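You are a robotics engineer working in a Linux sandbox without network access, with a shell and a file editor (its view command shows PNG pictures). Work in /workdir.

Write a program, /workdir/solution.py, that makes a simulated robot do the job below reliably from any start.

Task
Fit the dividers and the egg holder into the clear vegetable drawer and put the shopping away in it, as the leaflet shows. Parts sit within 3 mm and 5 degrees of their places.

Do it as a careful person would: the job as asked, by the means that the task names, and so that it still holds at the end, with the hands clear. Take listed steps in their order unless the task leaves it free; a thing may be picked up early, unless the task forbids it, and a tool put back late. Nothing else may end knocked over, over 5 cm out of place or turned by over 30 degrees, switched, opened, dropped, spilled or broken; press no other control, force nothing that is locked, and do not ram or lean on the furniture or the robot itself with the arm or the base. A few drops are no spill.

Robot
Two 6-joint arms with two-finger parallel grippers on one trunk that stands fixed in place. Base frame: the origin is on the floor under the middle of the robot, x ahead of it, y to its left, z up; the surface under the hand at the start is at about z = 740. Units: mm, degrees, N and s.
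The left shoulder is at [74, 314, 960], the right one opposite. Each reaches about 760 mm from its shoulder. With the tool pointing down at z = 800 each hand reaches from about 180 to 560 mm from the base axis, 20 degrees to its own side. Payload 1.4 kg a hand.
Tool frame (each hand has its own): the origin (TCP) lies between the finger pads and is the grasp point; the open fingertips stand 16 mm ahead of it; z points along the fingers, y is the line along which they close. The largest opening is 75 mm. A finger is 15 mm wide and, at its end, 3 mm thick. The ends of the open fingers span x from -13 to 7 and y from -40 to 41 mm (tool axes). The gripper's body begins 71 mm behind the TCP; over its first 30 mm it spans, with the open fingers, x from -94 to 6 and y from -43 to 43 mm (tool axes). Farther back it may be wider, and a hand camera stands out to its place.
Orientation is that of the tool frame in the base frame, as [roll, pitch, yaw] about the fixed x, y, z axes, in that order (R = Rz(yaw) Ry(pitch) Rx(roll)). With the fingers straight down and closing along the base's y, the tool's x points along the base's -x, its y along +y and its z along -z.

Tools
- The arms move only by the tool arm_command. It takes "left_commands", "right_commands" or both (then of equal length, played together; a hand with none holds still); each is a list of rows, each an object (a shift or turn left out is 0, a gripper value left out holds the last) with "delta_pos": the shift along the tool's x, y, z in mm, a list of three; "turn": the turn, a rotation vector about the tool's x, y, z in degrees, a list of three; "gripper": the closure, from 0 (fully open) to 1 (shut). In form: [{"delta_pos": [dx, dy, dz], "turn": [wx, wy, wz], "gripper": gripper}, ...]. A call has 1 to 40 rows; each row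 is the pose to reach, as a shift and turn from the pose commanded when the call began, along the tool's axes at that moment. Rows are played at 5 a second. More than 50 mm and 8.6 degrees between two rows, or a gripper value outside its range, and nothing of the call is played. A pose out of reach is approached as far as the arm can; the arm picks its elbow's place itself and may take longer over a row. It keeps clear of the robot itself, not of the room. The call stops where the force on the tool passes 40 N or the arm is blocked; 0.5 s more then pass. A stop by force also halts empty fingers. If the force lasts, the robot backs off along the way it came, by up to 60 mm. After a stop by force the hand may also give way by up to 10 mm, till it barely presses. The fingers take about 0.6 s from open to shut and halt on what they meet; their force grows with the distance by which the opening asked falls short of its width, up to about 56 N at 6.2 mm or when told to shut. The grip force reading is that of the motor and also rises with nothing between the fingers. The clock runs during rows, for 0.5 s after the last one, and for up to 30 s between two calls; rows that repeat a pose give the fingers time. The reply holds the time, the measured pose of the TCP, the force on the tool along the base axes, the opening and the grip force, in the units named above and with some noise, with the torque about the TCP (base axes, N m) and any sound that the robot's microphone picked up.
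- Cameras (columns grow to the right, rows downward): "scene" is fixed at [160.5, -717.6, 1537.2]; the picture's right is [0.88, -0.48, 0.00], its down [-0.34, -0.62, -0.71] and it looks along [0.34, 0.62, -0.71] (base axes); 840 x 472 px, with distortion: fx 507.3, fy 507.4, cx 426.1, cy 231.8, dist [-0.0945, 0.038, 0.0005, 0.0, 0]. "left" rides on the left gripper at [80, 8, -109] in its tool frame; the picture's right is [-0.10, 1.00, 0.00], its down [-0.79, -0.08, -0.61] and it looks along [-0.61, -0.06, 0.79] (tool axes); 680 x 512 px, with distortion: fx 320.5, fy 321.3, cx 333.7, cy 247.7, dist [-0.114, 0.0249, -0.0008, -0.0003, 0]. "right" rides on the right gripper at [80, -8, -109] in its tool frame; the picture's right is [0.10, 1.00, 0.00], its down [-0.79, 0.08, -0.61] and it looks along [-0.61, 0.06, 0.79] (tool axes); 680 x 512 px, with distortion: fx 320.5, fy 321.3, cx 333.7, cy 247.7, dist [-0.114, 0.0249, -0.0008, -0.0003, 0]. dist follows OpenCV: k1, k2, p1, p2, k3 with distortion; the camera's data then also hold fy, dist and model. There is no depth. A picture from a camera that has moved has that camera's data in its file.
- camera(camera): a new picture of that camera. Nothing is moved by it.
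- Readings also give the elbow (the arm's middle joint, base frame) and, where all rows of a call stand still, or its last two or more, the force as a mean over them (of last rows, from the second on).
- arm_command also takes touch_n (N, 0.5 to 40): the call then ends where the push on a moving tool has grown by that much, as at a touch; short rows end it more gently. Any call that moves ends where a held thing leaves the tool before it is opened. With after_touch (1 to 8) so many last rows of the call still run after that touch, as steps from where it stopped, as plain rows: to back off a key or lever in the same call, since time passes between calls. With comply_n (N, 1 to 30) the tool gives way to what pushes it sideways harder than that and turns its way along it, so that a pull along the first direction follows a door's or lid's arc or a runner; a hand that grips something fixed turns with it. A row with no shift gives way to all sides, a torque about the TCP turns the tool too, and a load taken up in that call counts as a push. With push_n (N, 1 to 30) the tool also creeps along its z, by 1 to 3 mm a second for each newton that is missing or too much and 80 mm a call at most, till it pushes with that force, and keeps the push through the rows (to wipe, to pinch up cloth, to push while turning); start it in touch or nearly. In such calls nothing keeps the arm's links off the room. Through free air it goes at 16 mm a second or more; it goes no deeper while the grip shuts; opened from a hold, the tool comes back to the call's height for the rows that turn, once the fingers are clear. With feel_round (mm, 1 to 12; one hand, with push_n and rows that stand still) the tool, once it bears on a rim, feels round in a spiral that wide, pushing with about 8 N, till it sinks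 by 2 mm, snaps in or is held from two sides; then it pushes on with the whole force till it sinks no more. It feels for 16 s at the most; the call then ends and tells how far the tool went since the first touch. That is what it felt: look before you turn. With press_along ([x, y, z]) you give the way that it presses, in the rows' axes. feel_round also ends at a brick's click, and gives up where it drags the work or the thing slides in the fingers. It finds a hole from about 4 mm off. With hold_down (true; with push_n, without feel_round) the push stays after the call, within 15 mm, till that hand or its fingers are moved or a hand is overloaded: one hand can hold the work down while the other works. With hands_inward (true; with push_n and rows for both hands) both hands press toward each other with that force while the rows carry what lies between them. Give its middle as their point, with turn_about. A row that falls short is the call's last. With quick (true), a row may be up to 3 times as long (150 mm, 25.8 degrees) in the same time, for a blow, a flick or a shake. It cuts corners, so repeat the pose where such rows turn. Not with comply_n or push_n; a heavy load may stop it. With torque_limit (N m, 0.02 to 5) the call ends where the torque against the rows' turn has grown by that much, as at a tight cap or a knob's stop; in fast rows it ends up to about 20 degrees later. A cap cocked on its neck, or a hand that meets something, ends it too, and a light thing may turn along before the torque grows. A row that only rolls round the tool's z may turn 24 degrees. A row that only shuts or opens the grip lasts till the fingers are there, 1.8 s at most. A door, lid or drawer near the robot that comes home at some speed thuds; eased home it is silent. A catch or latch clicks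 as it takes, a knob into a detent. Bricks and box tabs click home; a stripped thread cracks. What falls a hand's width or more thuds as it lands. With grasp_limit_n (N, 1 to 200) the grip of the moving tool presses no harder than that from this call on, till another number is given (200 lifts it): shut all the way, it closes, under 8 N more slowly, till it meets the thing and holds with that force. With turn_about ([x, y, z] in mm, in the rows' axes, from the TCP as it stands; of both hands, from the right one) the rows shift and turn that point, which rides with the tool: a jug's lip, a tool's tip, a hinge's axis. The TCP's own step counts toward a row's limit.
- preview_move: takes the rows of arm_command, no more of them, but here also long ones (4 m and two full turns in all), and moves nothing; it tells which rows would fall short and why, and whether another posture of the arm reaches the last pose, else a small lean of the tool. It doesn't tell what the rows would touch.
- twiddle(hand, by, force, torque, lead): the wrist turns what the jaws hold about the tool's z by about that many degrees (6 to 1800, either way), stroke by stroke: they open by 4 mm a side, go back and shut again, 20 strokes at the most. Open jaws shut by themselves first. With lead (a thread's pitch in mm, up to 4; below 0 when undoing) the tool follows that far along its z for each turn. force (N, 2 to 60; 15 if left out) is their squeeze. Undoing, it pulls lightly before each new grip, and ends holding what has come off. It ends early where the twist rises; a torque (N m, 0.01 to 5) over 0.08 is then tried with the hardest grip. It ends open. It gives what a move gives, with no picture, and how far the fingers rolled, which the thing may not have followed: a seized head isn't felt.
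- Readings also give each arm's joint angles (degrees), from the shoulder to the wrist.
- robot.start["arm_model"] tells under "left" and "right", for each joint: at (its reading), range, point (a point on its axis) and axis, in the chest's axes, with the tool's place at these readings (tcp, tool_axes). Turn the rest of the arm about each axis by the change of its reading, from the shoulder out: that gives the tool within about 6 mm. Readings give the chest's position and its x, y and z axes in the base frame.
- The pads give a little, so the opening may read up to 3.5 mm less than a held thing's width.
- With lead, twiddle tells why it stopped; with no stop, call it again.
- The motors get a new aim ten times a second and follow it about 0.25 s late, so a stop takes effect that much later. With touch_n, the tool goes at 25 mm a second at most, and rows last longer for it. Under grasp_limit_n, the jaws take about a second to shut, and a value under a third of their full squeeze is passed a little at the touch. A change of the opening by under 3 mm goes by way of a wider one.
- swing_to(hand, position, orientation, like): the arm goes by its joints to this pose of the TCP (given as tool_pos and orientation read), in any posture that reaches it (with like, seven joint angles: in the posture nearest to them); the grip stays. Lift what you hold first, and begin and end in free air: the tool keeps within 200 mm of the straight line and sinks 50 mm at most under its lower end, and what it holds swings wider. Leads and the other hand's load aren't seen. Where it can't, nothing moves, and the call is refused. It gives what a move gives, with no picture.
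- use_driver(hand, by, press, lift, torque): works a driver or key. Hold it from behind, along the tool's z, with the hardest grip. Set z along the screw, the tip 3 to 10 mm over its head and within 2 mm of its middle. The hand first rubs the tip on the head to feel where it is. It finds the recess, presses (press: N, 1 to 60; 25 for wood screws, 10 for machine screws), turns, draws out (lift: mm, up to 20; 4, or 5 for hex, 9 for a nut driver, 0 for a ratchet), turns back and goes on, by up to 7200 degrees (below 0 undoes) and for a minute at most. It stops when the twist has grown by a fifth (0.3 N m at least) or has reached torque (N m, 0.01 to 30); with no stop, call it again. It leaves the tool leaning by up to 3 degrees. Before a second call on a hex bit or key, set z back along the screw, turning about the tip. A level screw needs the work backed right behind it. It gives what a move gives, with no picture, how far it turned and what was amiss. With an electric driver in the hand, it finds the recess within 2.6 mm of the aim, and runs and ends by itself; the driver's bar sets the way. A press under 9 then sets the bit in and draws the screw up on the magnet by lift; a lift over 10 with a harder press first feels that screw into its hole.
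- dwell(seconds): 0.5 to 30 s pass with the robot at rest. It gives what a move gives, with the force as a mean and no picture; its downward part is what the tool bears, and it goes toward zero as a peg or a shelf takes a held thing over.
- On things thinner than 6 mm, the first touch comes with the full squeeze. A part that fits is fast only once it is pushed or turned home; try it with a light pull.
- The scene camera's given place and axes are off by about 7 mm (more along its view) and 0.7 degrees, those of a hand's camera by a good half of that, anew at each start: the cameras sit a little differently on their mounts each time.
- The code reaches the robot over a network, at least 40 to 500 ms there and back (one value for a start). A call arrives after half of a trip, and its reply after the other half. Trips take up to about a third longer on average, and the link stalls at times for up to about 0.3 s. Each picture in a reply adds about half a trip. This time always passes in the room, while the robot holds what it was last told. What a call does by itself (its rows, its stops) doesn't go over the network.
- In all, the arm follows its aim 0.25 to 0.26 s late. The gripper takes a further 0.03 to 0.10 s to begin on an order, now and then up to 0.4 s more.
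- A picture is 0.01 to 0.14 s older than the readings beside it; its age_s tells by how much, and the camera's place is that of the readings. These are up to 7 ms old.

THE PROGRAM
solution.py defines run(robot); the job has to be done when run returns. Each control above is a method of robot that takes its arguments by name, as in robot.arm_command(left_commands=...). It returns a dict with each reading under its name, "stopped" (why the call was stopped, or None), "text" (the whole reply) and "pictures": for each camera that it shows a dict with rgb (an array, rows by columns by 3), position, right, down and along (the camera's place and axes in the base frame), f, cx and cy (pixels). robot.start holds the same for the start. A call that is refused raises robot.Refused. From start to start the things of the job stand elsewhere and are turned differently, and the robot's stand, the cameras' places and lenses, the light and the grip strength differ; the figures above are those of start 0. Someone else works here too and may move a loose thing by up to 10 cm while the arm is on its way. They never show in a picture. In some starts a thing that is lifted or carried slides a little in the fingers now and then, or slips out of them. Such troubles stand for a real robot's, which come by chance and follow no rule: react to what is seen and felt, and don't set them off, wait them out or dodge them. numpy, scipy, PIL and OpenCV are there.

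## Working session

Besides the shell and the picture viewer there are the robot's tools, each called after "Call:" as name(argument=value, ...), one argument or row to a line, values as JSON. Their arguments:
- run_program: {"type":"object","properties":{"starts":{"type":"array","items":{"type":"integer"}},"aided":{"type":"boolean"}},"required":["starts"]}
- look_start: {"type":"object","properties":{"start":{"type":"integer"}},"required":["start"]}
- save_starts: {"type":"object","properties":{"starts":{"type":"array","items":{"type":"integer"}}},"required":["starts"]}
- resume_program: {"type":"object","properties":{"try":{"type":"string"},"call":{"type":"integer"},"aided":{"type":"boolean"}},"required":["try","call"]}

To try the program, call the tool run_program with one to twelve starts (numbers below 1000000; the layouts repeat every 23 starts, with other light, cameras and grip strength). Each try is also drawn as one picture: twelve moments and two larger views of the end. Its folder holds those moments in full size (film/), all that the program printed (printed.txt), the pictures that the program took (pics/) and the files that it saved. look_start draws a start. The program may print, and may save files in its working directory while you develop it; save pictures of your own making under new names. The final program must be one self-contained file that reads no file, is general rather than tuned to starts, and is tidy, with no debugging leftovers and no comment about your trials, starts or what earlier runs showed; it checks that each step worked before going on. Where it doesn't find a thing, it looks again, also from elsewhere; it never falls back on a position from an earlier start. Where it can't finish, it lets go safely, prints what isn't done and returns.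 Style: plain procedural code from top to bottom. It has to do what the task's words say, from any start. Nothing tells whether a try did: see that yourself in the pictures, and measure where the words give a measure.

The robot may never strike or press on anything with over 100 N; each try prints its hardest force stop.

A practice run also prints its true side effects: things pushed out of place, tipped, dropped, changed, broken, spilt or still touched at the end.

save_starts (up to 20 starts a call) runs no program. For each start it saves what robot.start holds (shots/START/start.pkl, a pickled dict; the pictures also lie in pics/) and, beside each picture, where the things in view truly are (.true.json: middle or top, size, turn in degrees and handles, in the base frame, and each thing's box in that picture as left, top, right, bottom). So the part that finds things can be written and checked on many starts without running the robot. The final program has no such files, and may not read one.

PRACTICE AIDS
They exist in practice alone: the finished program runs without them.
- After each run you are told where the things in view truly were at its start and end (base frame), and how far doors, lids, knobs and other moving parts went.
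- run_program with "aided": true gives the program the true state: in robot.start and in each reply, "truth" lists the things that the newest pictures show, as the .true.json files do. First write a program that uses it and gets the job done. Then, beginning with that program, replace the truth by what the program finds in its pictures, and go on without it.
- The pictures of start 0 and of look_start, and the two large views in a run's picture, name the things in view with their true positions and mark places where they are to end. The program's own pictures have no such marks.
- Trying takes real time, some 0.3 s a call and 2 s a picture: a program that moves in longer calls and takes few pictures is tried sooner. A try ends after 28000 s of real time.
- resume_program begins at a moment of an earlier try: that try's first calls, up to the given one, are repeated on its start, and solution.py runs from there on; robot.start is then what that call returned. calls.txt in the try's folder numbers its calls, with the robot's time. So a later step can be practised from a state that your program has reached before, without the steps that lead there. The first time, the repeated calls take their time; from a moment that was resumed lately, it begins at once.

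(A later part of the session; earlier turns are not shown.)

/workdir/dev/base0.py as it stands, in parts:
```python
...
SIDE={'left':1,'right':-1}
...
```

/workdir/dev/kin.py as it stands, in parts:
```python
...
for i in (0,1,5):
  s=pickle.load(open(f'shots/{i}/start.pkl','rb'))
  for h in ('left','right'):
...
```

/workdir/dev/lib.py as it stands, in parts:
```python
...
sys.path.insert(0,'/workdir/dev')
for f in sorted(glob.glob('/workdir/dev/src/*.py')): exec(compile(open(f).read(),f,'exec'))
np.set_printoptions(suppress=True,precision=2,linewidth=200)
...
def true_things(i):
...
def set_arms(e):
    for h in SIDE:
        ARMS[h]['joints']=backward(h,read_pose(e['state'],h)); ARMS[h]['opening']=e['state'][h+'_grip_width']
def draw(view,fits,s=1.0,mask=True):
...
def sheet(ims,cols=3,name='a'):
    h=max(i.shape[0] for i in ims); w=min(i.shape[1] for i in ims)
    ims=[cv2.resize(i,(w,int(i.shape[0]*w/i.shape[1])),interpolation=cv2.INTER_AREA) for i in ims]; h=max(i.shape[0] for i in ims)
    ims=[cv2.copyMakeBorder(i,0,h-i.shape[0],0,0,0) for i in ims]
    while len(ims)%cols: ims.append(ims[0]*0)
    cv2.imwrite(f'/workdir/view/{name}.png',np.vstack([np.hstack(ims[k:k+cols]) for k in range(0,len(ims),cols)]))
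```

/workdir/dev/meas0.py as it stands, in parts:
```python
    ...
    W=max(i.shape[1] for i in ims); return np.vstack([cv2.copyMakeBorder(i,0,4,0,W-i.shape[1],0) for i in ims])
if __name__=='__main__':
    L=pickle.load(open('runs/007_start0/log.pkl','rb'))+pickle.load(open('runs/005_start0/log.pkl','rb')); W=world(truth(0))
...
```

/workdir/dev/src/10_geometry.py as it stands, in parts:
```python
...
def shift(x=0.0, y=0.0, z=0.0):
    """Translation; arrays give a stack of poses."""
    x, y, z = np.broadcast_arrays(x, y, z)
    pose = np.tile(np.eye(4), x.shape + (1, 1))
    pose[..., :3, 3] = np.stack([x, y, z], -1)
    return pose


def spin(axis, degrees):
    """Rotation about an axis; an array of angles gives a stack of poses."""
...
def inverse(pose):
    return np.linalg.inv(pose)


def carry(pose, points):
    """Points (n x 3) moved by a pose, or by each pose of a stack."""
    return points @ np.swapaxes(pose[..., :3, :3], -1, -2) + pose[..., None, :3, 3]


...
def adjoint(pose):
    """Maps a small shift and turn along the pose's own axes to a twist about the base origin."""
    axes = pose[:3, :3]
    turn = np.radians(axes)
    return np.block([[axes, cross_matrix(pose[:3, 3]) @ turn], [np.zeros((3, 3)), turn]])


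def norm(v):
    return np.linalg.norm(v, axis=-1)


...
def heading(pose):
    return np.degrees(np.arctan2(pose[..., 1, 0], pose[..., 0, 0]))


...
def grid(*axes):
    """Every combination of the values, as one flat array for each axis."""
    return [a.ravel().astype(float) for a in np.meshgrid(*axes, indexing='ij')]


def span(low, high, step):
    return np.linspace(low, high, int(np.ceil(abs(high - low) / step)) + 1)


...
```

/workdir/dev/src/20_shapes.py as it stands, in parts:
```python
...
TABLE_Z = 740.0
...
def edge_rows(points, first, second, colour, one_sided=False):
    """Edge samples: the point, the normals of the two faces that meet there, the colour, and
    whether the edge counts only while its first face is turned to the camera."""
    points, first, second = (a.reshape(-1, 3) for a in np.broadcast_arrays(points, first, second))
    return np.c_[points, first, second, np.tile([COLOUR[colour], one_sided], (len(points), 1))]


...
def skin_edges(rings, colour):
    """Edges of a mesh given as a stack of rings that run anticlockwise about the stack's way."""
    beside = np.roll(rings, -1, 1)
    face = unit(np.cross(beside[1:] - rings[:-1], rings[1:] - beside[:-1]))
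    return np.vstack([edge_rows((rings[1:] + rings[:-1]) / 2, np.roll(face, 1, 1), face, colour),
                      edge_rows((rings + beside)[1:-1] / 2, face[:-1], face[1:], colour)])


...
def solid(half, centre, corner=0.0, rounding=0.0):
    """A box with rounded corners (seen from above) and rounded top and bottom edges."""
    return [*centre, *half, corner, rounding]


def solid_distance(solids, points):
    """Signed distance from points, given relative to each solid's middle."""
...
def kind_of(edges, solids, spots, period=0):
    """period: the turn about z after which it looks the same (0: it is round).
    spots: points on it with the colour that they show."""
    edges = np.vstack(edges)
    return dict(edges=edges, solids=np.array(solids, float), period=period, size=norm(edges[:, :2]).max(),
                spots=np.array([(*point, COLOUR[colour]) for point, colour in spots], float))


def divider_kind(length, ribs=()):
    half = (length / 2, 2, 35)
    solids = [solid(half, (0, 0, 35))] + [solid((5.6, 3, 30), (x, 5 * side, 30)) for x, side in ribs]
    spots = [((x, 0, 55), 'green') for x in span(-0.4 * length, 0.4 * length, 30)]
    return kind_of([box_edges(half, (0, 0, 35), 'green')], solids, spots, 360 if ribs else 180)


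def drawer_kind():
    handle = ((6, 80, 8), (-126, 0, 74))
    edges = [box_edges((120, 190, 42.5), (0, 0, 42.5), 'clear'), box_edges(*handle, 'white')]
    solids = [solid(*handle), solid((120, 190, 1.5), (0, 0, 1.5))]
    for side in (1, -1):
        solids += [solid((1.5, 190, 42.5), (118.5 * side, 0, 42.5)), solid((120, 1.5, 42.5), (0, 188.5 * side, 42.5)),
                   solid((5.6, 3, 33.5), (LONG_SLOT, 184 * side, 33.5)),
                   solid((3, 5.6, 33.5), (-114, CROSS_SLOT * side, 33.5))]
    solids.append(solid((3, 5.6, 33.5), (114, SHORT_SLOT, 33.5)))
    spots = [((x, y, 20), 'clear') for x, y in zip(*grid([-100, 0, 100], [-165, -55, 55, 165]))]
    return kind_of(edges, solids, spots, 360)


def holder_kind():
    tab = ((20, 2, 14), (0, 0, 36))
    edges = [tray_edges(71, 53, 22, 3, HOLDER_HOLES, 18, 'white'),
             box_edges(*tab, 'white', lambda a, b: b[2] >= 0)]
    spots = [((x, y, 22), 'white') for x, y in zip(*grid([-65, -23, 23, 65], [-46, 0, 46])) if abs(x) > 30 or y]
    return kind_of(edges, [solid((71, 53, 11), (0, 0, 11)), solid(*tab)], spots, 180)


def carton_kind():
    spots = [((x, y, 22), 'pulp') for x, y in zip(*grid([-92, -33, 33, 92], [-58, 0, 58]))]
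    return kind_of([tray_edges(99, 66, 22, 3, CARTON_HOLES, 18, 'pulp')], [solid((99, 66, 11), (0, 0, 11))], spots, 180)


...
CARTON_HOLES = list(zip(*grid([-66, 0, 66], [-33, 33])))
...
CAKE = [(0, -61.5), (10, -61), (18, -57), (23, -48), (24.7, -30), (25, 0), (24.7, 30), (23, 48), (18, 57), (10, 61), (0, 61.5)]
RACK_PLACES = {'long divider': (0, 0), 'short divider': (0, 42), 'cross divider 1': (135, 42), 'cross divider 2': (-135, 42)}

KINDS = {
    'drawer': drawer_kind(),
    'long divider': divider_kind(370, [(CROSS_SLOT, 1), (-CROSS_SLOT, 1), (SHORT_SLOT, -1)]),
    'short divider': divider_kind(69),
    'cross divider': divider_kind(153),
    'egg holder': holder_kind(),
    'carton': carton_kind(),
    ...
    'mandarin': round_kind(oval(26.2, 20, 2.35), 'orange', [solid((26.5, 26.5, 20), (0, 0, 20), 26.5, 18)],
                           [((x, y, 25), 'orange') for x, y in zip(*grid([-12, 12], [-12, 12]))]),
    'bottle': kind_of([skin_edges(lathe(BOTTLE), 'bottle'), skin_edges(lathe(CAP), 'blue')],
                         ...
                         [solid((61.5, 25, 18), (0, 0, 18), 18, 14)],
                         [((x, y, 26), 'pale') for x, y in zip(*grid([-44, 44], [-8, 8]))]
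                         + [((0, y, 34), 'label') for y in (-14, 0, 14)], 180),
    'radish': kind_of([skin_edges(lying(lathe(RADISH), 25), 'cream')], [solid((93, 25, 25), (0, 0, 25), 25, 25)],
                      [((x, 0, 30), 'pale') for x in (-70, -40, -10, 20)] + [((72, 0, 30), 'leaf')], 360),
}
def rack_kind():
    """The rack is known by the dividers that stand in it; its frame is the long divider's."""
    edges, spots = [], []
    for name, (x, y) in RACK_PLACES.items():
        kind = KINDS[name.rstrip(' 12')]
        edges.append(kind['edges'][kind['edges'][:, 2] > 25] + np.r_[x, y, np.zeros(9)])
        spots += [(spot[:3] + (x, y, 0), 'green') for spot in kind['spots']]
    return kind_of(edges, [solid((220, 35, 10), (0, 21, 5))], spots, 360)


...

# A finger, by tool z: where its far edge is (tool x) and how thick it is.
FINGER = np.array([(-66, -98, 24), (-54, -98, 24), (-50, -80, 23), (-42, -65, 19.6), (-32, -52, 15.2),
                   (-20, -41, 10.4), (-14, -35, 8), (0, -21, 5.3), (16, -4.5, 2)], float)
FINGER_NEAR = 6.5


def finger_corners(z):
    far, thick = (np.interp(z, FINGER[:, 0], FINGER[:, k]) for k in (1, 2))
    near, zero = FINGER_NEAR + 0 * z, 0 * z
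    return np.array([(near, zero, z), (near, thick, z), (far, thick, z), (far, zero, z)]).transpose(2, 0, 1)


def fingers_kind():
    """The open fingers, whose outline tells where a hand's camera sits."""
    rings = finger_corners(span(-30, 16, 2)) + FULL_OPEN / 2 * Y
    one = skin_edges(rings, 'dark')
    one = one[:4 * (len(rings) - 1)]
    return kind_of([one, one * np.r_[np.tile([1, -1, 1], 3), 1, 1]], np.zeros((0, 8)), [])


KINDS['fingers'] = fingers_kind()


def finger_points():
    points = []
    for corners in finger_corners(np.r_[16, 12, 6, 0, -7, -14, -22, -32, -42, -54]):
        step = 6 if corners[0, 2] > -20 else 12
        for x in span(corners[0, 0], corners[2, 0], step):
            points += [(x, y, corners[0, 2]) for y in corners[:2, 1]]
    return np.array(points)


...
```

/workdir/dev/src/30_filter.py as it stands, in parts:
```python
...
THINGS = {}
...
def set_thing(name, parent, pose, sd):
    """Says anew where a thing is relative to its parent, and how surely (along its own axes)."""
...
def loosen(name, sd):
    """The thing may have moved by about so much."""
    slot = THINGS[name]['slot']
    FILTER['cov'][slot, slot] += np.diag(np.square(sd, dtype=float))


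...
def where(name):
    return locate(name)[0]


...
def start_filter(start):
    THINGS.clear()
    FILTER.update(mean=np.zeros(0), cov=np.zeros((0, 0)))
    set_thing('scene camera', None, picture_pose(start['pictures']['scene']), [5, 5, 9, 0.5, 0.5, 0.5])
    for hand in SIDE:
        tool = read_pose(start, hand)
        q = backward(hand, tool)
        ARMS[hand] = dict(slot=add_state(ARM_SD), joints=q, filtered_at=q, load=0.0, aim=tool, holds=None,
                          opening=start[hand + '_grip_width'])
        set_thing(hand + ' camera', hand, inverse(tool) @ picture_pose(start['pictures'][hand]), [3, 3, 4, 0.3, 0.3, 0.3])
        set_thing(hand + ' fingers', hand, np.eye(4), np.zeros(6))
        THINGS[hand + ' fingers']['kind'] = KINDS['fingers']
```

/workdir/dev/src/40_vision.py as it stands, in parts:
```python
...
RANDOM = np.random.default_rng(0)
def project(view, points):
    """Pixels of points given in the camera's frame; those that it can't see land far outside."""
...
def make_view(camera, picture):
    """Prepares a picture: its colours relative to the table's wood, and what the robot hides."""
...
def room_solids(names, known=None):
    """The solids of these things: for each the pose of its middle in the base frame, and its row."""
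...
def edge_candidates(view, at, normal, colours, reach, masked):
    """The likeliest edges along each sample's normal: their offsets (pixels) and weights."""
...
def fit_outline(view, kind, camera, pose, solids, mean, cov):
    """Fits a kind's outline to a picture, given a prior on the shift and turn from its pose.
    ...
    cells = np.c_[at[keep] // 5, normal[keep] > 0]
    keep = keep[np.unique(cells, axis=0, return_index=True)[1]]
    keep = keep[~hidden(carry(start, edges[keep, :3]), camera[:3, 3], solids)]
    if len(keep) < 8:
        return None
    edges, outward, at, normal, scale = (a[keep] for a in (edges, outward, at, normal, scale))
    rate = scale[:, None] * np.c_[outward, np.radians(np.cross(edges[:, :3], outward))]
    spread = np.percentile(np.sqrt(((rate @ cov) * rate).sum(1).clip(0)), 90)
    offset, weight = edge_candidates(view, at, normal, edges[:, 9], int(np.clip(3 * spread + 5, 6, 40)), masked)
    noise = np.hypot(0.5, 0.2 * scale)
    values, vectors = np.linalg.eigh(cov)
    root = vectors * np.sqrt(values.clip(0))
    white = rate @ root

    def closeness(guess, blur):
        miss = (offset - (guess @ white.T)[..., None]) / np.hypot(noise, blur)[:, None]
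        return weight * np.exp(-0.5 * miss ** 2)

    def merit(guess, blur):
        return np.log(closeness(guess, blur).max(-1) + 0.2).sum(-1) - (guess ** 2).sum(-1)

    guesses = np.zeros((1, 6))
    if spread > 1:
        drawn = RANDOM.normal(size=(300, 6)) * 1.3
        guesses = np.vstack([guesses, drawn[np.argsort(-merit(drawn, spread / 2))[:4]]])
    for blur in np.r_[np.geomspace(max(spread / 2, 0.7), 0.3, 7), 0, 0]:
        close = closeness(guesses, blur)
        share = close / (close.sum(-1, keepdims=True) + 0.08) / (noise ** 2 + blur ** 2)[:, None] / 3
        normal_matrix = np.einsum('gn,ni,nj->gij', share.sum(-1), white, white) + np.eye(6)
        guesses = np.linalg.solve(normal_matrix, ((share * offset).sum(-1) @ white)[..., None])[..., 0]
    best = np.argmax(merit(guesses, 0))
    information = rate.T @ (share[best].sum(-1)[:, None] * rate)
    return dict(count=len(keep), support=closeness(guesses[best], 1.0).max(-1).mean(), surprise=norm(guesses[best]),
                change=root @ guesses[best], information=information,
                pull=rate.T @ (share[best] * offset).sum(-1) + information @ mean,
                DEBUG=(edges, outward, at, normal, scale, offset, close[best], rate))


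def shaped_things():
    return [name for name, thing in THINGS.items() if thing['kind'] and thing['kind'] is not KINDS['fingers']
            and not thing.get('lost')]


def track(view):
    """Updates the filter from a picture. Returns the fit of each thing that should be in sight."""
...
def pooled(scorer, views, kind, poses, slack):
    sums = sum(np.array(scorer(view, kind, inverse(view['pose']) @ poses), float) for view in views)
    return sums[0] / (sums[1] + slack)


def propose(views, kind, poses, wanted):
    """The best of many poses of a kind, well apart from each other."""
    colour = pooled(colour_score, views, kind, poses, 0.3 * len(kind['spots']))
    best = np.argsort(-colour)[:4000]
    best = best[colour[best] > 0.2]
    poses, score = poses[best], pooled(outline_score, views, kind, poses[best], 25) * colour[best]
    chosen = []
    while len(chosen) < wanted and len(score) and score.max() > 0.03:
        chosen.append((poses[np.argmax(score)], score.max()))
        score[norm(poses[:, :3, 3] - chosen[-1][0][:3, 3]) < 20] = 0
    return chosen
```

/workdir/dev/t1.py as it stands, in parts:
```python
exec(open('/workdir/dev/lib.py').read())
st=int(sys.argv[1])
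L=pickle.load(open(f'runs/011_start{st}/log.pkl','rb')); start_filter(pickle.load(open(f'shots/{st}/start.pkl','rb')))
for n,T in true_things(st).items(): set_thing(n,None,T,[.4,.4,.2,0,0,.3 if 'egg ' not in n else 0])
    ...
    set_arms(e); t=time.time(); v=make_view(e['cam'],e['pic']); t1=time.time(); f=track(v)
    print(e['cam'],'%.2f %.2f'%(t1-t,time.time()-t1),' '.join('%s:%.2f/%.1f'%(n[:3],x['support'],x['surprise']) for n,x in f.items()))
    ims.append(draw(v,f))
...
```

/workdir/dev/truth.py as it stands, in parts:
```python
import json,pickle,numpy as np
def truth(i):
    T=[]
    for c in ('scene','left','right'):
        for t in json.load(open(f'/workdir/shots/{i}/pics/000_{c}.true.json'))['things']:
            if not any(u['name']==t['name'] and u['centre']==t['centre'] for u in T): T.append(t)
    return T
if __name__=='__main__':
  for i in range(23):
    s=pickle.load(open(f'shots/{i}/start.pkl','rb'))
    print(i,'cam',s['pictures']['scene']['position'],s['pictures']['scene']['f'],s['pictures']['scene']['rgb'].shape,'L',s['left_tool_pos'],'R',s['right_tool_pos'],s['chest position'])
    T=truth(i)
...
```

View /workdir/view/a.png

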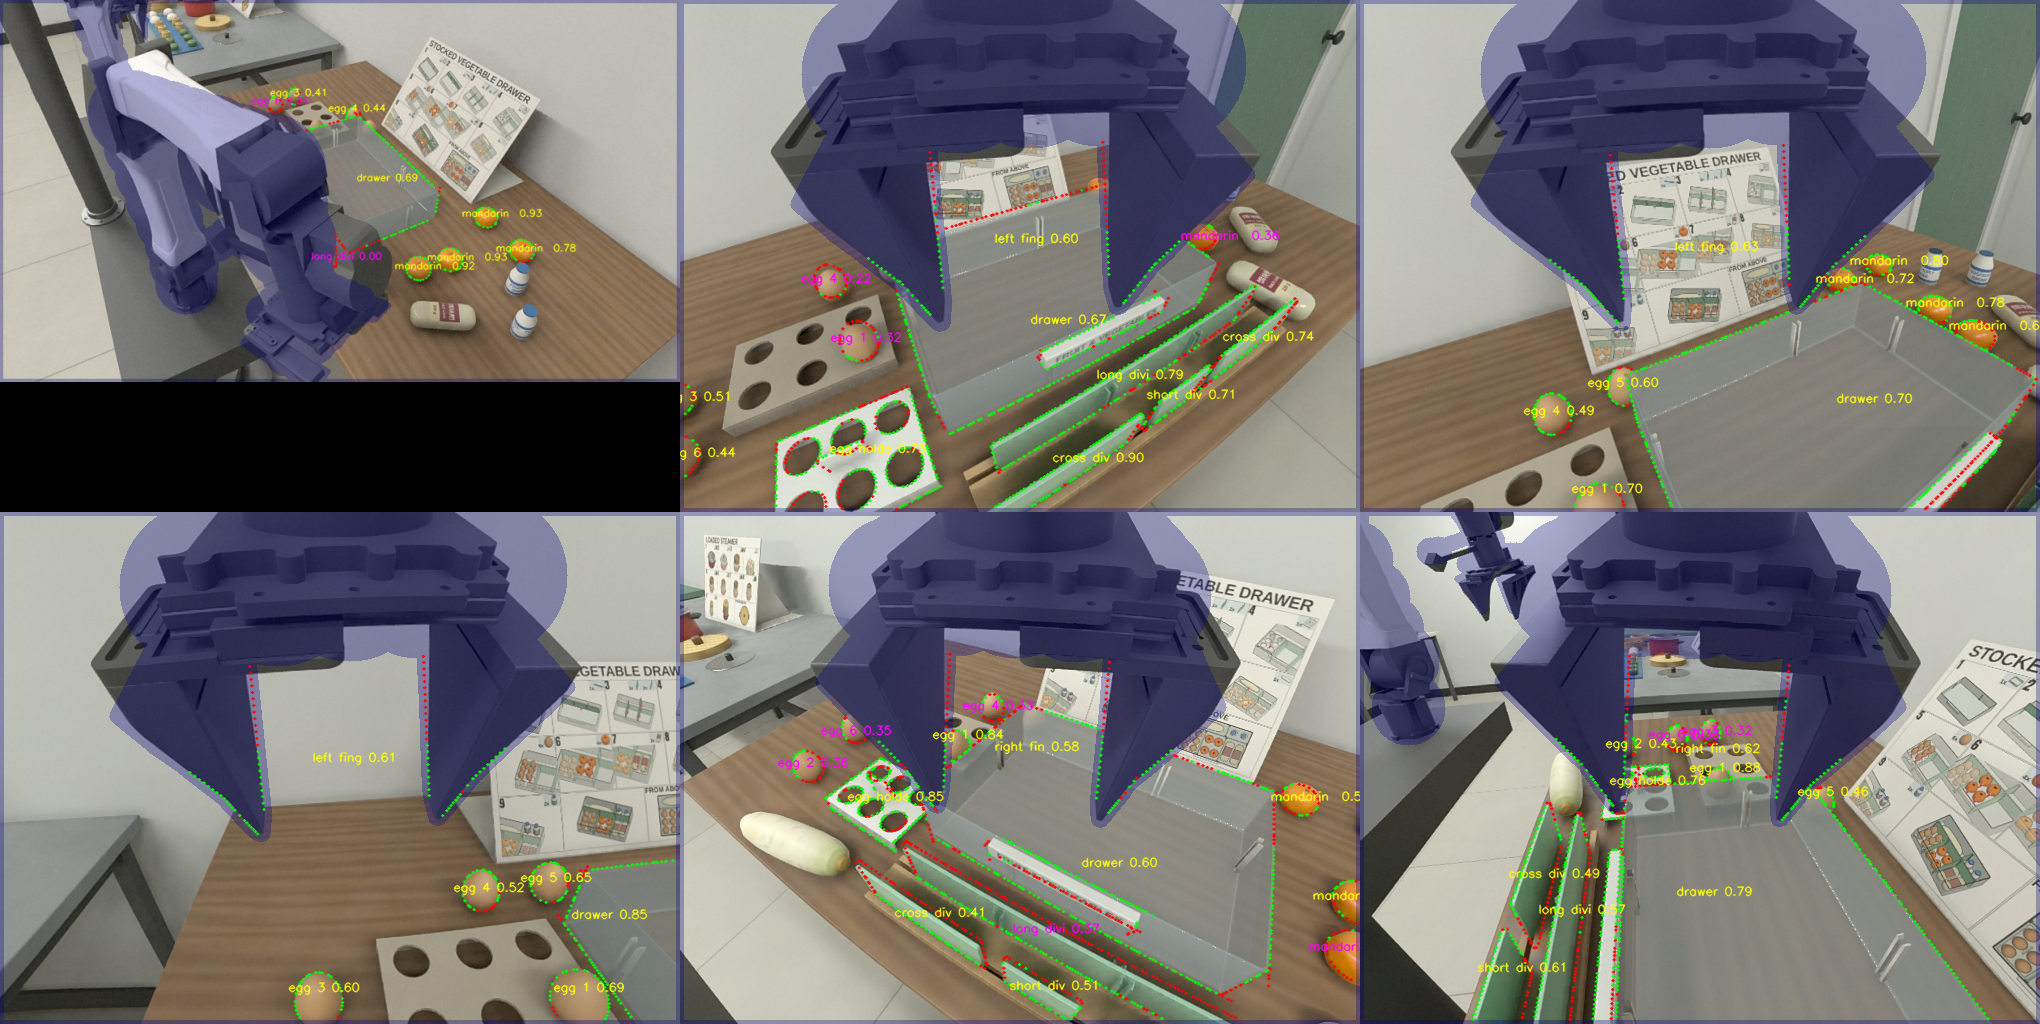

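```bash
cd /workdir
cat > dev/ba_finger.py <<'E'
exec(open('/workdir/dev/lib.py').read())
ZK=np.array([-30,-20,-10,-5,0,8,16.])
def build(p):
    z=span(-30,p[-1],2.05); zk=np.r_[ZK[:-1],p[-1]]
    z=np.interp(span(-30,16,2),ZK,zk)
    far=np.interp(z,zk,p[:7]); th=np.interp(z,zk,p[7:14]); near=6.5+0*z; zero=0*z
    rings=np.array([(near,zero,z),(near,th,z),(far,th,z),(far,zero,z)]).transpose(2,0,1)+37.5*Y
    one=skin_edges(rings,'dark')[:4*(len(rings)-1)]
    tip=edge_rows(np.array([(6.5,37.5+p[13]*s,p[-1]) for s in (.5,)]),X,Z,'dark')
    one=np.vstack([one,tip])
    e=np.vstack([one,one*np.r_[np.tile([1,-1,1],3),1,1]])
    return np.c_[e,np.arange(len(e))]
p=np.r_[np.interp(ZK,FINGER[:,0],FINGER[:,1]),np.interp(ZK,FINGER[:,0],FINGER[:,2]),16.]
V=[]
for i in range(23):
    s=pickle.load(open(f'shots/{i}/start.pkl','rb')); start_filter(s)
    for h in SIDE:
        v=make_view(h,s['pictures'][h]); V.append((v,THINGS[h+' camera']['base'].copy(),h))
sd=np.array([3,3,4,.3,.3,.3]); M=np.zeros((len(V),6))
for it in range(10):
    E0=build(p); dE=np.stack([(build(p+.01*d)-E0)[:,:3]/.01 for d in np.eye(len(p))],-1); KINDS['fingers']['edges']=E0
    A=np.diag(np.r_[[1/10**2]*14,1/.3**2]); b=np.zeros(len(p)); b[-1]=(16-p[-1])/.3**2; sup=[];fs=[];res=[]
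    for k,(v,cam,h) in enumerate(V):
        H=-adjoint(cam); H[3:]=np.degrees(H[3:]); C=H@np.diag(sd**2)@H.T
        f=fit_outline(v,KINDS['fingers'],cam,np.eye(4),room_solids([]),np.zeros(6),C); fs.append(f)
        edges,outward,at,normal,scale,offset,close,rate=f['DEBUG']
        pred=rate@f['change']; _,_,_,_,_,_,_,_=f['DEBUG']
        off,wt=edge_candidates(v,at+normal*pred[:,None],normal,edges[:,9],7,False)
        j=np.argmax(wt*np.exp(-.5*(off/4)**2),1); n=np.arange(len(j)); r=off[n,j]; w=wt[n,j]/(1+(r/(2 if it<4 else .6))**2)/.5**2/3
        D=scale[:,None]*np.einsum('ni,nij->nj',outward,dE[edges[:,11].astype(int)]); y=r+pred
        Hpp=rate.T@(w[:,None]*rate)+np.linalg.inv(C); Hpd=rate.T@(w[:,None]*D); G=np.linalg.inv(Hpp)
        A+=D.T@(w[:,None]*D)-Hpd.T@G@Hpd; b+=D.T@(w*y)-Hpd.T@G@rate.T@(w*y); sup.append(f['support']); M[k]=np.linalg.solve(H,f['change']); res+=list(r[wt[n,j]>.5])
    p=p+np.linalg.solve(A,b); print(it,p,np.mean(sup).round(3),np.min(sup).round(2),np.median(np.abs(res))*1.48)
print(np.sqrt(np.diag(np.linalg.inv(A))))
print('mean',M[::2].mean(0),M[1::2].mean(0),'sd',M.std(0))
ims=[draw(V[k][0],{'f':fs[k]},2,False)[150:550,300:1100] for k in np.argsort(sup)[[0,1,20,40]]]; sheet(ims,2)
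E
python3 dev/ba_finger.py
```

```text
0 [-40.51 -31.96 -25.85 -22.77 -20.11 -14.03  -6.35  15.1   10.8    6.99   6.04   5.15   3.73   2.12  15.31] 0.555 0.46 1.0494555735588074
1 [-40.66 -33.93 -27.39 -24.04 -21.2  -15.26  -8.69  14.71  10.44   6.56   5.62   4.7    3.32   1.84  14.94] 0.796 0.68 0.28974268078804016
2 [-40.52 -34.11 -27.85 -24.43 -21.53 -15.5   -8.98  14.68  10.43   6.53   5.58   4.65   3.28   1.79  14.94] 0.806 0.68 0.25400204956531525
3 [-40.48 -34.07 -27.86 -24.5  -21.57 -15.53  -8.99  14.67  10.43   6.54   5.58   4.64   3.28   1.78  14.94] 0.806 0.68 0.25365073382854464
4 [-40.22 -33.72 -27.47 -24.16 -21.19 -15.06  -8.24  14.76  10.52   6.58   5.68   4.72   3.36   1.83  15.23] 0.806 0.68 0.2538002359867096
5 [-40.18 -33.63 -27.37 -24.06 -21.1  -14.92  -8.08  14.74  10.5    6.55   5.67   4.72   3.34   1.82  15.27] 0.805 0.67 0.25256927460432055
6 [-40.17 -33.6  -27.33 -24.02 -21.07 -14.87  -8.03  14.73  10.49   6.53   5.66   4.72   3.33   1.82  15.28] 0.805 0.67 0.2521821767091751
7 [-40.16 -33.58 -27.31 -24.   -21.06 -14.84  -8.    14.73  10.48   6.52   5.66   4.72   3.33   1.82  15.3 ] 0.804 0.67 0.25236355751752854
8 [-40.15 -33.57 -27.3  -23.98 -21.05 -14.82  -7.98  14.72  10.48   6.52   5.66   4.72   3.33   1.81  15.3 ] 0.804 0.67 0.2509962049126625
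9 [-40.16 -33.57 -27.3  -23.98 -21.04 -14.82  -7.98  14.72  10.48   6.51   5.66   4.72   3.33   1.81  15.3 ] 0.803 0.67 0.25159034311771394
[0.38 0.35 0.36 0.37 0.38 0.44 0.51 0.15 0.15 0.13 0.12 0.12 0.12 0.14 0.24]
mean [ 0.67 -0.54  2.41  0.05  0.06  0.18] [-0.58 -0.62  2.79  0.03 -0.   -0.09] sd [3.01 2.37 5.38 0.09 0.11 0.21]
```

View /workdir/view/a.png

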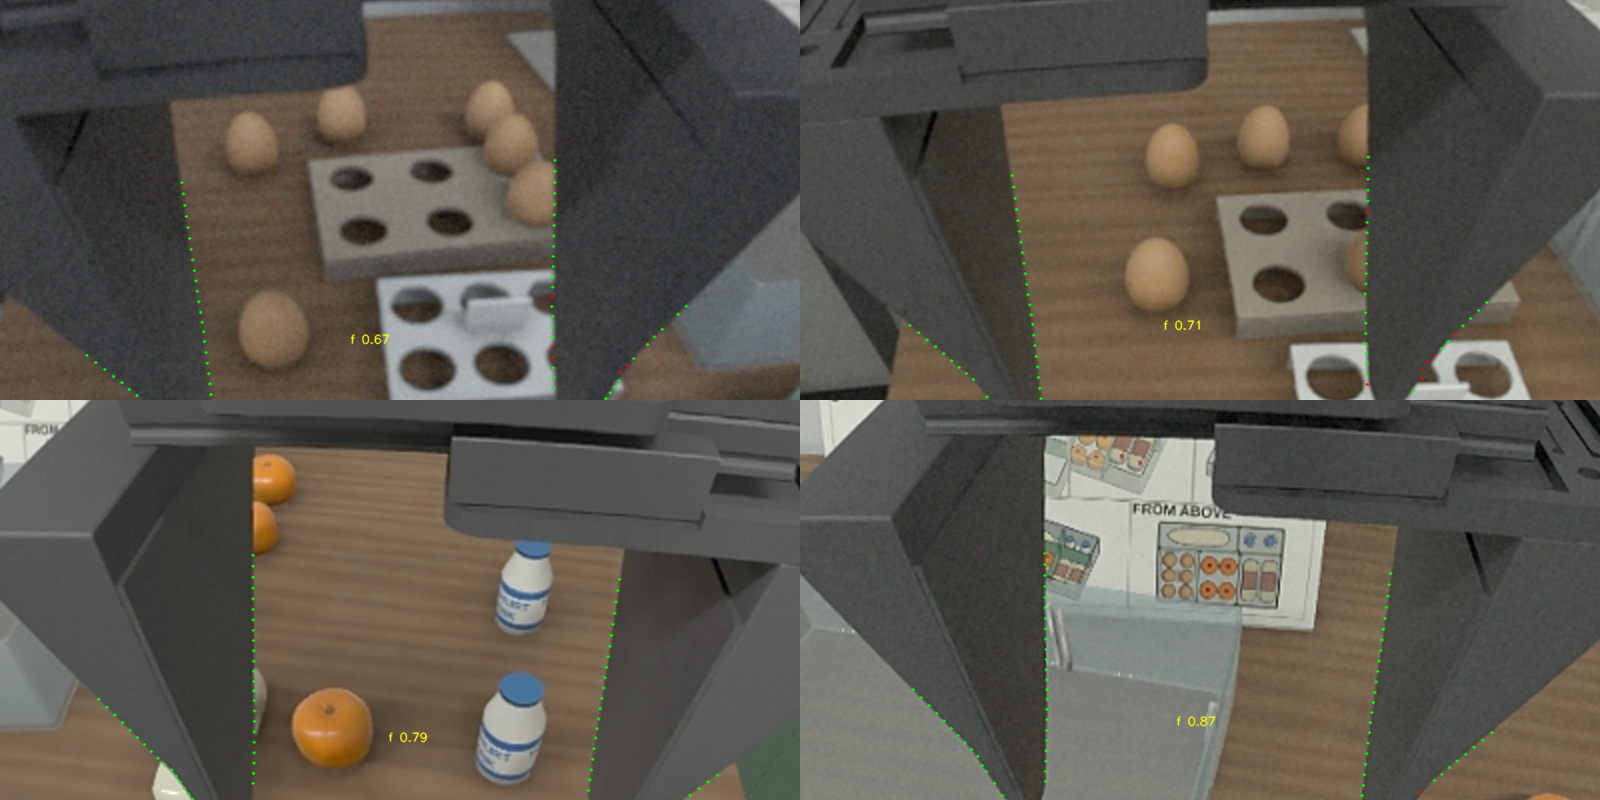

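```bash
cd /workdir; sed -i 's/+37.5\*Y/+p[14]*Y/; s/(6.5,37.5+p\[13\]/(6.5,p[14]+p[13]/; s/FINGER\[:,2\]),16.\]/FINGER[:,2]),37.5,16.]/; s/\[1\/10\*\*2\]\*14,1\/.3\*\*2/[1\/10**2]*14,1\/1.**2,1\/.3**2/; s/sd=np.array(\[3,3,4,/sd=np.array([3,3,5.5,/' dev/ba_finger.py; sed -i 's/; b\[-1\]=/; b[-2]=37.5-p[-2]; b[-1]=/' dev/ba_finger.py; python3 dev/ba_finger.py | tail -3
```

```text
9 [-42.96 -36.45 -30.16 -26.93 -23.86 -18.2  -10.87  14.48  10.27   6.29   5.4    4.45   3.07   1.48  38.79  15.91] 0.807 0.7 0.24744971334934235
[0.52 0.51 0.51 0.53 0.52 0.58 0.63 0.16 0.15 0.14 0.13 0.13 0.12 0.14 0.24 0.25]
mean [ 0.69 -0.64 -0.19  0.04  0.1   0.2 ] [-0.58 -0.7   0.2   0.04 -0.04 -0.12] sd [3.01 2.37 5.38 0.09 0.13 0.23]
```

```bash
cd /workdir; python3 - <<'E'
import re
p='dev/src/20_shapes.py'; s=open(p).read()
a=s.index("# A finger, by tool z"); b=s.index("def finger_points")
s=s[:a]+'''# A finger, by tool z: where its far edge is (tool x) and how thick it is.
FINGER = np.array([(-66, -98, 23), (-54, -98, 23), (-50, -80, 22), (-42, -62, 19), (-30, -43, 14.5), (-20, -36.5, 10.3),
                   (-10, -30.2, 6.3), (0, -23.9, 4.45), (8, -18.2, 3.1), (16, -10.9, 1.5)], float)
FINGER_NEAR = 6.5
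PAD = 1.3


def finger_corners(z):
    """The corners of a shut finger's cross-sections."""
    far, thick = (np.interp(z, FINGER[:, 0], FINGER[:, k]) for k in (1, 2))
    near, inner, outer = FINGER_NEAR + 0 * z, PAD + 0 * z, PAD + thick
    return np.array([(near, inner, z), (near, outer, z), (far, outer, z), (far, inner, z)]).transpose(2, 0, 1)


def fingers_kind():
    """The open fingers, whose outline tells where a hand's camera sits."""
    rings = finger_corners(span(-30, 16, 2)) + FULL_OPEN / 2 * Y
    one = np.vstack([skin_edges(rings, 'dark')[:4 * (len(rings) - 1)], edge_rows(rings[-1, :2].mean(0), X, Z, 'dark')])
    return kind_of([one, one * np.r_[np.tile([1, -1, 1], 3), 1, 1]], np.zeros((0, 8)), [])


KINDS['fingers'] = fingers_kind()


'''+s[b:]
s=s.replace("""    spots: points on it with the colour that they show.\"\"\"""","""    spots: points on it with the colour that they show, the first one on its z axis.\"\"\"""")
s=s.replace("spots = [((x, 0, 55), 'green') for x in span(-0.4 * length, 0.4 * length, 30)]","spots = [((x * length, 0, 55), 'green') for x in (0, -0.4, -0.2, 0.2, 0.4)]")
s=s.replace("spots = [((x, y, 20), 'clear') for x, y in zip(*grid([-100, 0, 100], [-165, -55, 55, 165]))]","spots = [((x, y, 20), 'clear') for x, y in zip(*grid([0, -100, 100], [0, -165, 165]))]")
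s=s.replace("""    spots = [((x, y, 22), 'white') for x, y in zip(*grid([-65, -23, 23, 65], [-46, 0, 46])) if abs(x) > 30 or y]""","""    spots = [((x, y, 22), 'white') for x, y in zip(*grid([0, -64, -30, 30, 64], [0]))]
    spots += [((x, y, 22), 'white') for x, y in zip(*grid([-23, 23], [-45, 45]))]""")
s=s.replace("spots = [((x, y, 22), 'pulp') for x, y in zip(*grid([-92, -33, 33, 92], [-58, 0, 58]))]","spots = [((x, y, 22), 'pulp') for x, y in [(0, 0), *zip(*grid([-90, -33, 33, 90], [-56, 0, 56]))]]")
s=s.replace("[((x, y, 25), 'orange') for x, y in zip(*grid([-12, 12], [-12, 12]))]","[((x, y, 25), 'orange') for x, y in [(0, 0), *zip(*grid([-12, 12], [-12, 12]))]]")
s=s.replace("""[((x, y, 26), 'pale') for x, y in zip(*grid([-44, 44], [-8, 8]))]
                         + [((0, y, 34), 'label') for y in (-14, 0, 14)], 180)""","""[((0, 0, 26), 'wrapper')] + [((x, y, 26), 'pale') for x, y in zip(*grid([-44, 44], [-8, 8]))]
                         + [((x, y, 34), 'label') for x, y in zip(*grid([-6, 6], [-12, 12]))], 180)""")
s=s.replace("for x in (-70, -40, -10, 20)]","for x in (0, -70, -35, 30)]")
s=s.replace("    'dark':","    'wrapper': [(-0.4, 1.6), (-0.55, 0.2), (-0.7, 0.2)],\n    'dark':")
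open(p,'w').write(s)
p='dev/src/30_filter.py'; s=open(p).read()
s=s.replace("[3, 3, 4, 0.3, 0.3, 0.3]","[3, 3, 5.5, 0.3, 0.3, 0.3]")
open(p,'w').write(s)
p='dev/src/40_vision.py'; s=open(p).read()
s=s.replace("""    guesses = np.zeros((1, 6))
    if spread > 1:
        drawn = RANDOM.normal(size=(300, 6)) * 1.3
        guesses = np.vstack([guesses, drawn[np.argsort(-merit(drawn, spread / 2))[:4]]])
    for blur in np.r_[np.geomspace(max(spread / 2, 0.7), 0.3, 7), 0, 0]:
""","""    guesses, width = np.zeros((1, 6)), 1.3
    while spread * width > 1.5:
        drawn = guesses[RANDOM.integers(len(guesses), size=400)] + RANDOM.normal(size=(400, 6)) * width
        drawn, width = np.vstack([guesses, drawn]), width / 2
        guesses = drawn[np.argsort(-merit(drawn, spread * width * 0.7))[:12]]
    for blur in (1.5, 1.0, 0.7, 0.5, 0.3, 0, 0):
""").replace("int(np.clip(3 * spread + 5, 6, 40))","int(np.clip(2.5 * spread + 5, 6, 60))")
s=s[:s.index("def propose(")]+'''def on_table(x, y, yaw=0.0):
    return shift(x, y, TABLE_Z) @ spin(Z, yaw)


def propose(views, kind, places, yaws, wanted):
    """The likeliest poses of a kind, well apart from each other, among these places and turns."""
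    middle = dict(spots=kind['spots'][:1])
    places = places[pooled(colour_score, views, middle, places, 0.3) > 0.15]
    poses = (places[:, None] @ spin(Z, yaws)).reshape(-1, 4, 4)
    if len(poses) == 0:
        return []
    colour = pooled(colour_score, views, kind, poses, 0.3 * len(kind['spots']))
    best = np.argsort(-colour)[:3000]
    poses, score = poses[best], pooled(outline_score, views, kind, poses[best], 25) * colour[best]
    chosen = []
    while len(chosen) < wanted and score.max() > 0.02:
        chosen.append(poses[np.argmax(score)])
        score[norm(poses[:, :3, 3] - chosen[-1][:3, 3]) < 20] = 0
    return chosen


def confirm(views, kind, pose, solids):
    """How well the pictures bear out a kind at about this pose, from 0 to 1."""
    cov = np.diag(np.square([3, 3, 1.5, 0.4, 0.4, 3 if kind['period'] else 0.01]))
    fits = [(view, fit_outline(view, kind, view['pose'], pose, solids, np.zeros(6), cov)) for view in views]
    fits = [(view, fit) for view, fit in fits if fit]
    if not fits:
        return 0.0
    support = sum(fit['support'] * fit['count'] for _, fit in fits) / (sum(fit['count'] for _, fit in fits) + 10)
    return support * np.sqrt(pooled(colour_score, [view for view, _ in fits], kind, pose[None], 0.1)[0])


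def distance_to(solids, points):
    """Distance from each point to the nearest solid."""
    poses, rows = solids
    return solid_distance(rows[:, None], carry(inverse(poses), points)).min(0, initial=999)


def find(names, views, places, yaws=None):
    """Looks for things of one kind at these places; returns the names of those that it found."""
    kind = KINDS[names[0].rstrip(' 123456')]
    yaws = np.arange(0, kind['period'] or 1, 8.0) if yaws is None else yaws
    solids = room_solids([name for name in shaped_things() if name not in names])
    core = kind['solids'][:1, :3] + Z
    places = places[distance_to(solids, carry(places, core)[:, 0]) > min(kind['solids'][0, 3:6].min() - 8, 4)]
    scored = [(confirm(views, kind, pose, solids), pose) for pose in propose(views, kind, places, yaws, len(names) + 4)]
    found = []
    DEBUG(names[0], ' '.join('%.2f(%d,%d,%d)' % (score, *pose[:2, 3], heading(pose)) for score, pose in scored))
    for score, pose in sorted(scored, key=lambda pair: -pair[0]):
        if score > 0.3 and len(found) < len(names) and distance_to(room_solids(found), carry(pose, core))[0] > 12:
            found.append(names[len(found)])
            set_thing(found[-1], None, pose, [5, 5, 0.3, 0, 0, 4 if kind['period'] else 0])
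    return found


'''
open(p,'w').write(s)
p='dev/lib.py'; s=open(p).read()
s=s.replace("for f in sorted(glob","DEBUG=print\nfor f in sorted(glob",1); open(p,'w').write(s)
E
cat > dev/t2.py <<'E'
exec(open('/workdir/dev/lib.py').read())
def survey_offline(st,run='011',verbose=True):
    L=pickle.load(open(f'runs/{run}_start{st}/log.pkl','rb')); s0=pickle.load(open(f'shots/{st}/start.pkl','rb')); start_filter(s0)
    def mk(e):
        set_arms(e); v=make_view(e['cam'],e['pic']); v['pose']=where(v['camera']); return v
    t=time.time()
    sv=[make_view('scene',s0['pictures']['scene']),mk(L[0])]; sv[0]['pose']=sv[1]['pose']
    find(['drawer'],sv,on_table(*grid(span(400,640,6),span(-280,200,6))),span(-20,20,2.5)); loosen('drawer',[8,8,0,0,0,0])
    for v in sv: f=track(v); DEBUG({n:round(x['support'],2) for n,x in f.items()})
    V=[]
    for e in L[1:]:
        v=mk(e); f=track(v); V.append(v); DEBUG(e['cam'][0],' '.join('%s:%.2f/%.1f'%(n[:3],x['support'],x['surprise']) for n,x in f.items()),end=' | ')
    DEBUG('\n',time.time()-t)
    table=on_table(*grid(span(230,830,5),span(-740,660,5)))
    find(['rack'],V,on_table(*grid(span(230,450,4),span(-300,220,8))),90+span(-15,15,1.5))
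    for n,(x,y) in RACK_PLACES.items(): set_thing(n,'rack',shift(x,y,0),[1.5,.7,.3,1,.2,.3])
    for names in (['egg holder'],['carton'],['radish'],['rice cake 1','rice cake 2'],['bottle 1','bottle 2'],['mandarin %d'%k for k in (1,2,3,4)]):
        find(names,V,table)
    for v in V: track(v)
    holes=where('carton')@shift(*np.array(CARTON_HOLES).T,11)
    find(['egg %d'%k for k in range(1,7)],V,np.vstack([table,holes]))
    F=[track(v) for v in V]
    DEBUG(time.time()-t)
    TT=true_things(st)
    for n,T in TT.items():
        k=n.rstrip(' 123456'); c=[m for m in THINGS if m.rstrip(' 123456')==k]; m=min(c,key=lambda m:norm(where(m)[:3,3]-T[:3,3]))
        d=(inverse(where('drawer'))@where(m))[:3,3]-(inverse(TT['drawer'])@T)[:3,3] if k!='drawer' else where(m)[:3,3]-T[:3,3]
        DEBUG(n[:5],d.round(1),end=' ')
    DEBUG()
    return V,F
if __name__=='__main__':
  for st in sys.argv[1].split(','):
    V,F=survey_offline(int(st))
  if len(sys.argv)>2: sheet([draw(V[int(k)],F[int(k)],mask=False) for k in sys.argv[2].split(',')])
E
sed -i "s/edges\[:, 2\] > 25\] + np.r_\[x, y, np.zeros(9)\]/XX/" dev/src/20_shapes.py
python3 - <<'E'
p='/workdir/dev/src/20_shapes.py'; s=open(p).read()
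s=s.replace("""edges.append(kind['edges'][kind['edges'][:, 2] > 25] + np.r_[x, y, np.zeros(9)])
        spots += [(spot[:3] + (x, y, 0), 'green') for spot in kind['spots']]
    return kind_of(edges, [solid((220, 35, 10), (0, 21, 5))], spots, 360)""","""edges.append(kind['edges'][kind['edges'][:, 2] > 25] + np.r_[x, y, RACK_FLOOR, np.zeros(8)])
        spots += [(spot[:3] + (x, y, RACK_FLOOR), 'green') for spot in kind['spots']]
    return kind_of(edges, [solid((220, 35, 10), (0, 21, 10))], spots, 360)""").replace("RACK_PLACES = {","RACK_FLOOR = 5.0\nRACK_PLACES = {").replace("its frame is the long divider's","its frame lies under the long one")
open(p,'w').write(s)
E
sed -i "s/set_thing(n,'rack',shift(x,y,0)/set_thing(n,'rack',shift(x,y,5)/" dev/t2.py; python3 dev/t2.py 2 0,3,5,6,9,11
```

```text
drawer 0.70(526,-88,-2) 0.45(526,-64,-2) 0.53(520,-112,-2) 0.42(526,-22,-2) 0.35(568,-88,-2)
{'drawer': np.float64(0.78)}
{'drawer': np.float64(0.73)}
l lef:0.92/1.9 dra:0.61/1.1 | l lef:0.93/1.0 dra:0.76/3.8 | l lef:0.89/0.6 dra:0.79/3.6 | l lef:0.91/0.7 dra:0.85/3.4 | l lef:0.96/0.8 | l lef:0.80/0.5 dra:0.68/3.7 | r rig:0.86/2.4 dra:0.59/1.6 | r rig:0.94/0.9 dra:0.79/2.5 | r rig:0.84/0.6 dra:0.82/2.1 | r rig:0.95/0.5 dra:0.92/1.5 | r rig:0.91/0.5 dra:0.90/1.1 | r rig:0.80/0.4 dra:0.70/2.8 | r rig:0.91/0.3 | 
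 1.6266191005706787
rack 0.88(354,-108,88) 0.65(350,-84,88) 0.63(350,-148,88) 0.59(350,-204,88) 0.57(350,-180,88)
egg holder 0.81(425,205,88) 0.26(695,-145,88) 0.25(695,-180,88) 0.27(700,-70,88) 0.25(700,-45,88)
carton 0.11(230,265,16) 0.13(560,-145,88) 0.12(565,-65,88) 0.13(560,-125,88) 0.12(565,-45,88)
radish 0.35(775,45,80) 0.40(300,270,-80) 0.30(770,10,-87) 0.48(305,250,-80) 0.32(765,-140,-80)
rice cake 1 0.66(465,-520,144) 0.58(355,-385,8) 0.31(765,-230,88) 0.28(785,80,88) 0.30(770,-65,88) 0.27(785,-235,88)
bottle 1 0.83(645,-535,0) 0.80(580,-615,0) 0.26(775,-240,0) 0.15(770,-90,0) 0.16(760,-225,0) 0.08(565,-575,0)
mandarin 1 0.75(730,-355,0) 0.78(730,-475,0) 0.71(570,-415,0) 0.74(495,-400,0) 0.15(710,-470,0) 0.30(750,-360,0) 0.14(710,-350,0) 0.17(735,-495,0)Traceback (most recent call last):
  File "/workdir/dev/t2.py", line 33, in <module>
    V,F=survey_offline(int(st))
        ~~~~~~~~~~~~~~^^^^^^^^^
  File "/workdir/dev/t2.py", line 20, in survey_offline
    holes=where('carton')@shift(*np.array(CARTON_HOLES).T,11)
          ~~~~~^^^^^^^^^^
  File "/workdir/dev/src/30_filter.py", line 98, in where
    return locate(name)[0]
           ~~~~~~^^^^^^
  File "/workdir/dev/src/30_filter.py", line 89, in locate
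    thing = THINGS[name]
            ~~~~~~^^^^^^
KeyError: 'carton'
```

View /workdir/view/a.png

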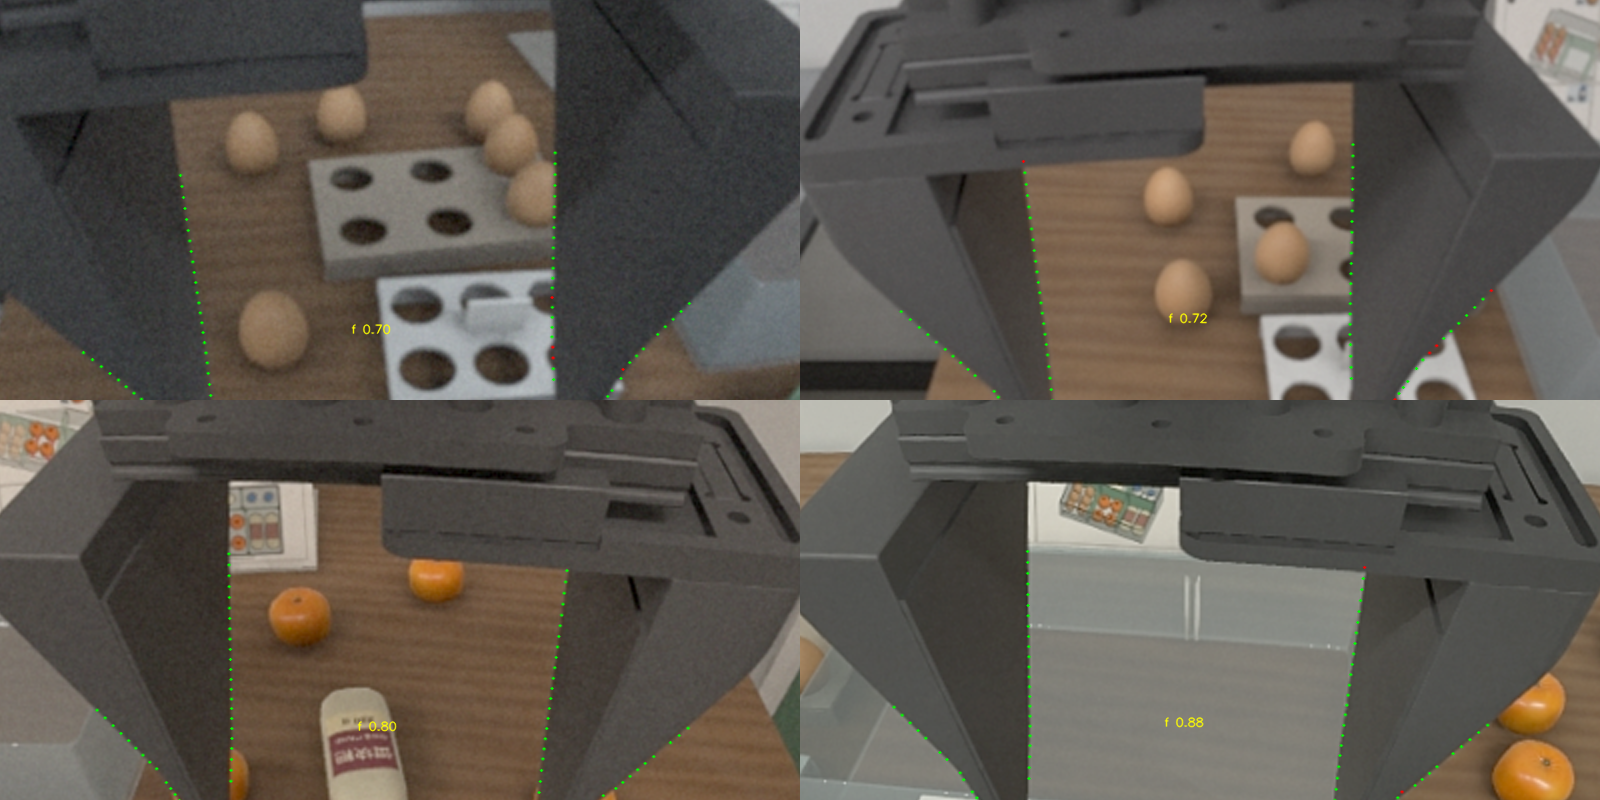

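```bash
cd /workdir; cat > dev/t3.py <<'E'
exec(open('/workdir/dev/lib.py').read())
ims=[]
for st in (1,2,6,8,10,13,17,20):
    L=pickle.load(open(f'runs/011_start{st}/log.pkl','rb')); start_filter(pickle.load(open(f'shots/{st}/start.pkl','rb')))
    TT=true_things(st)
    for n,T in TT.items(): set_thing(n,None,T,[.4,.4,.2,0,0,.3 if 'egg ' not in n else 0])
    set_arms(L[0]); v=make_view('scene',L[0]['pic']); track(v)
    D=TT['drawer']; x,y=np.meshgrid(np.arange(450,50,-1.5),np.arange(330,-330,-1.5),indexing='ij')
    P=np.stack([x+D[0,3],y+D[1,3],x*0+740],-1); at=project(v,carry(inverse(v['pose']),P)).astype(np.float32)
    im=cv2.remap(np.ascontiguousarray(v['picture']['rgb'][:,:,::-1]),at[...,0],at[...,1],cv2.INTER_LINEAR)
    for u in (200,300,400): cv2.line(im,(0,int((450-u)/1.5)),(440,int((450-u)/1.5)),(0,255,255),1)
    for u in (-200,0,200): cv2.line(im,(int((330-u)/1.5),0),(int((330-u)/1.5),300),(0,255,255),1)
    cv2.putText(im,'%d %s'%(st,D[:2,3].round()),(5,15),0,.5,(255,255,0)); ims.append(im)
sheet(ims,4)
E
python3 dev/t3.py
```

```text
(no output)
```

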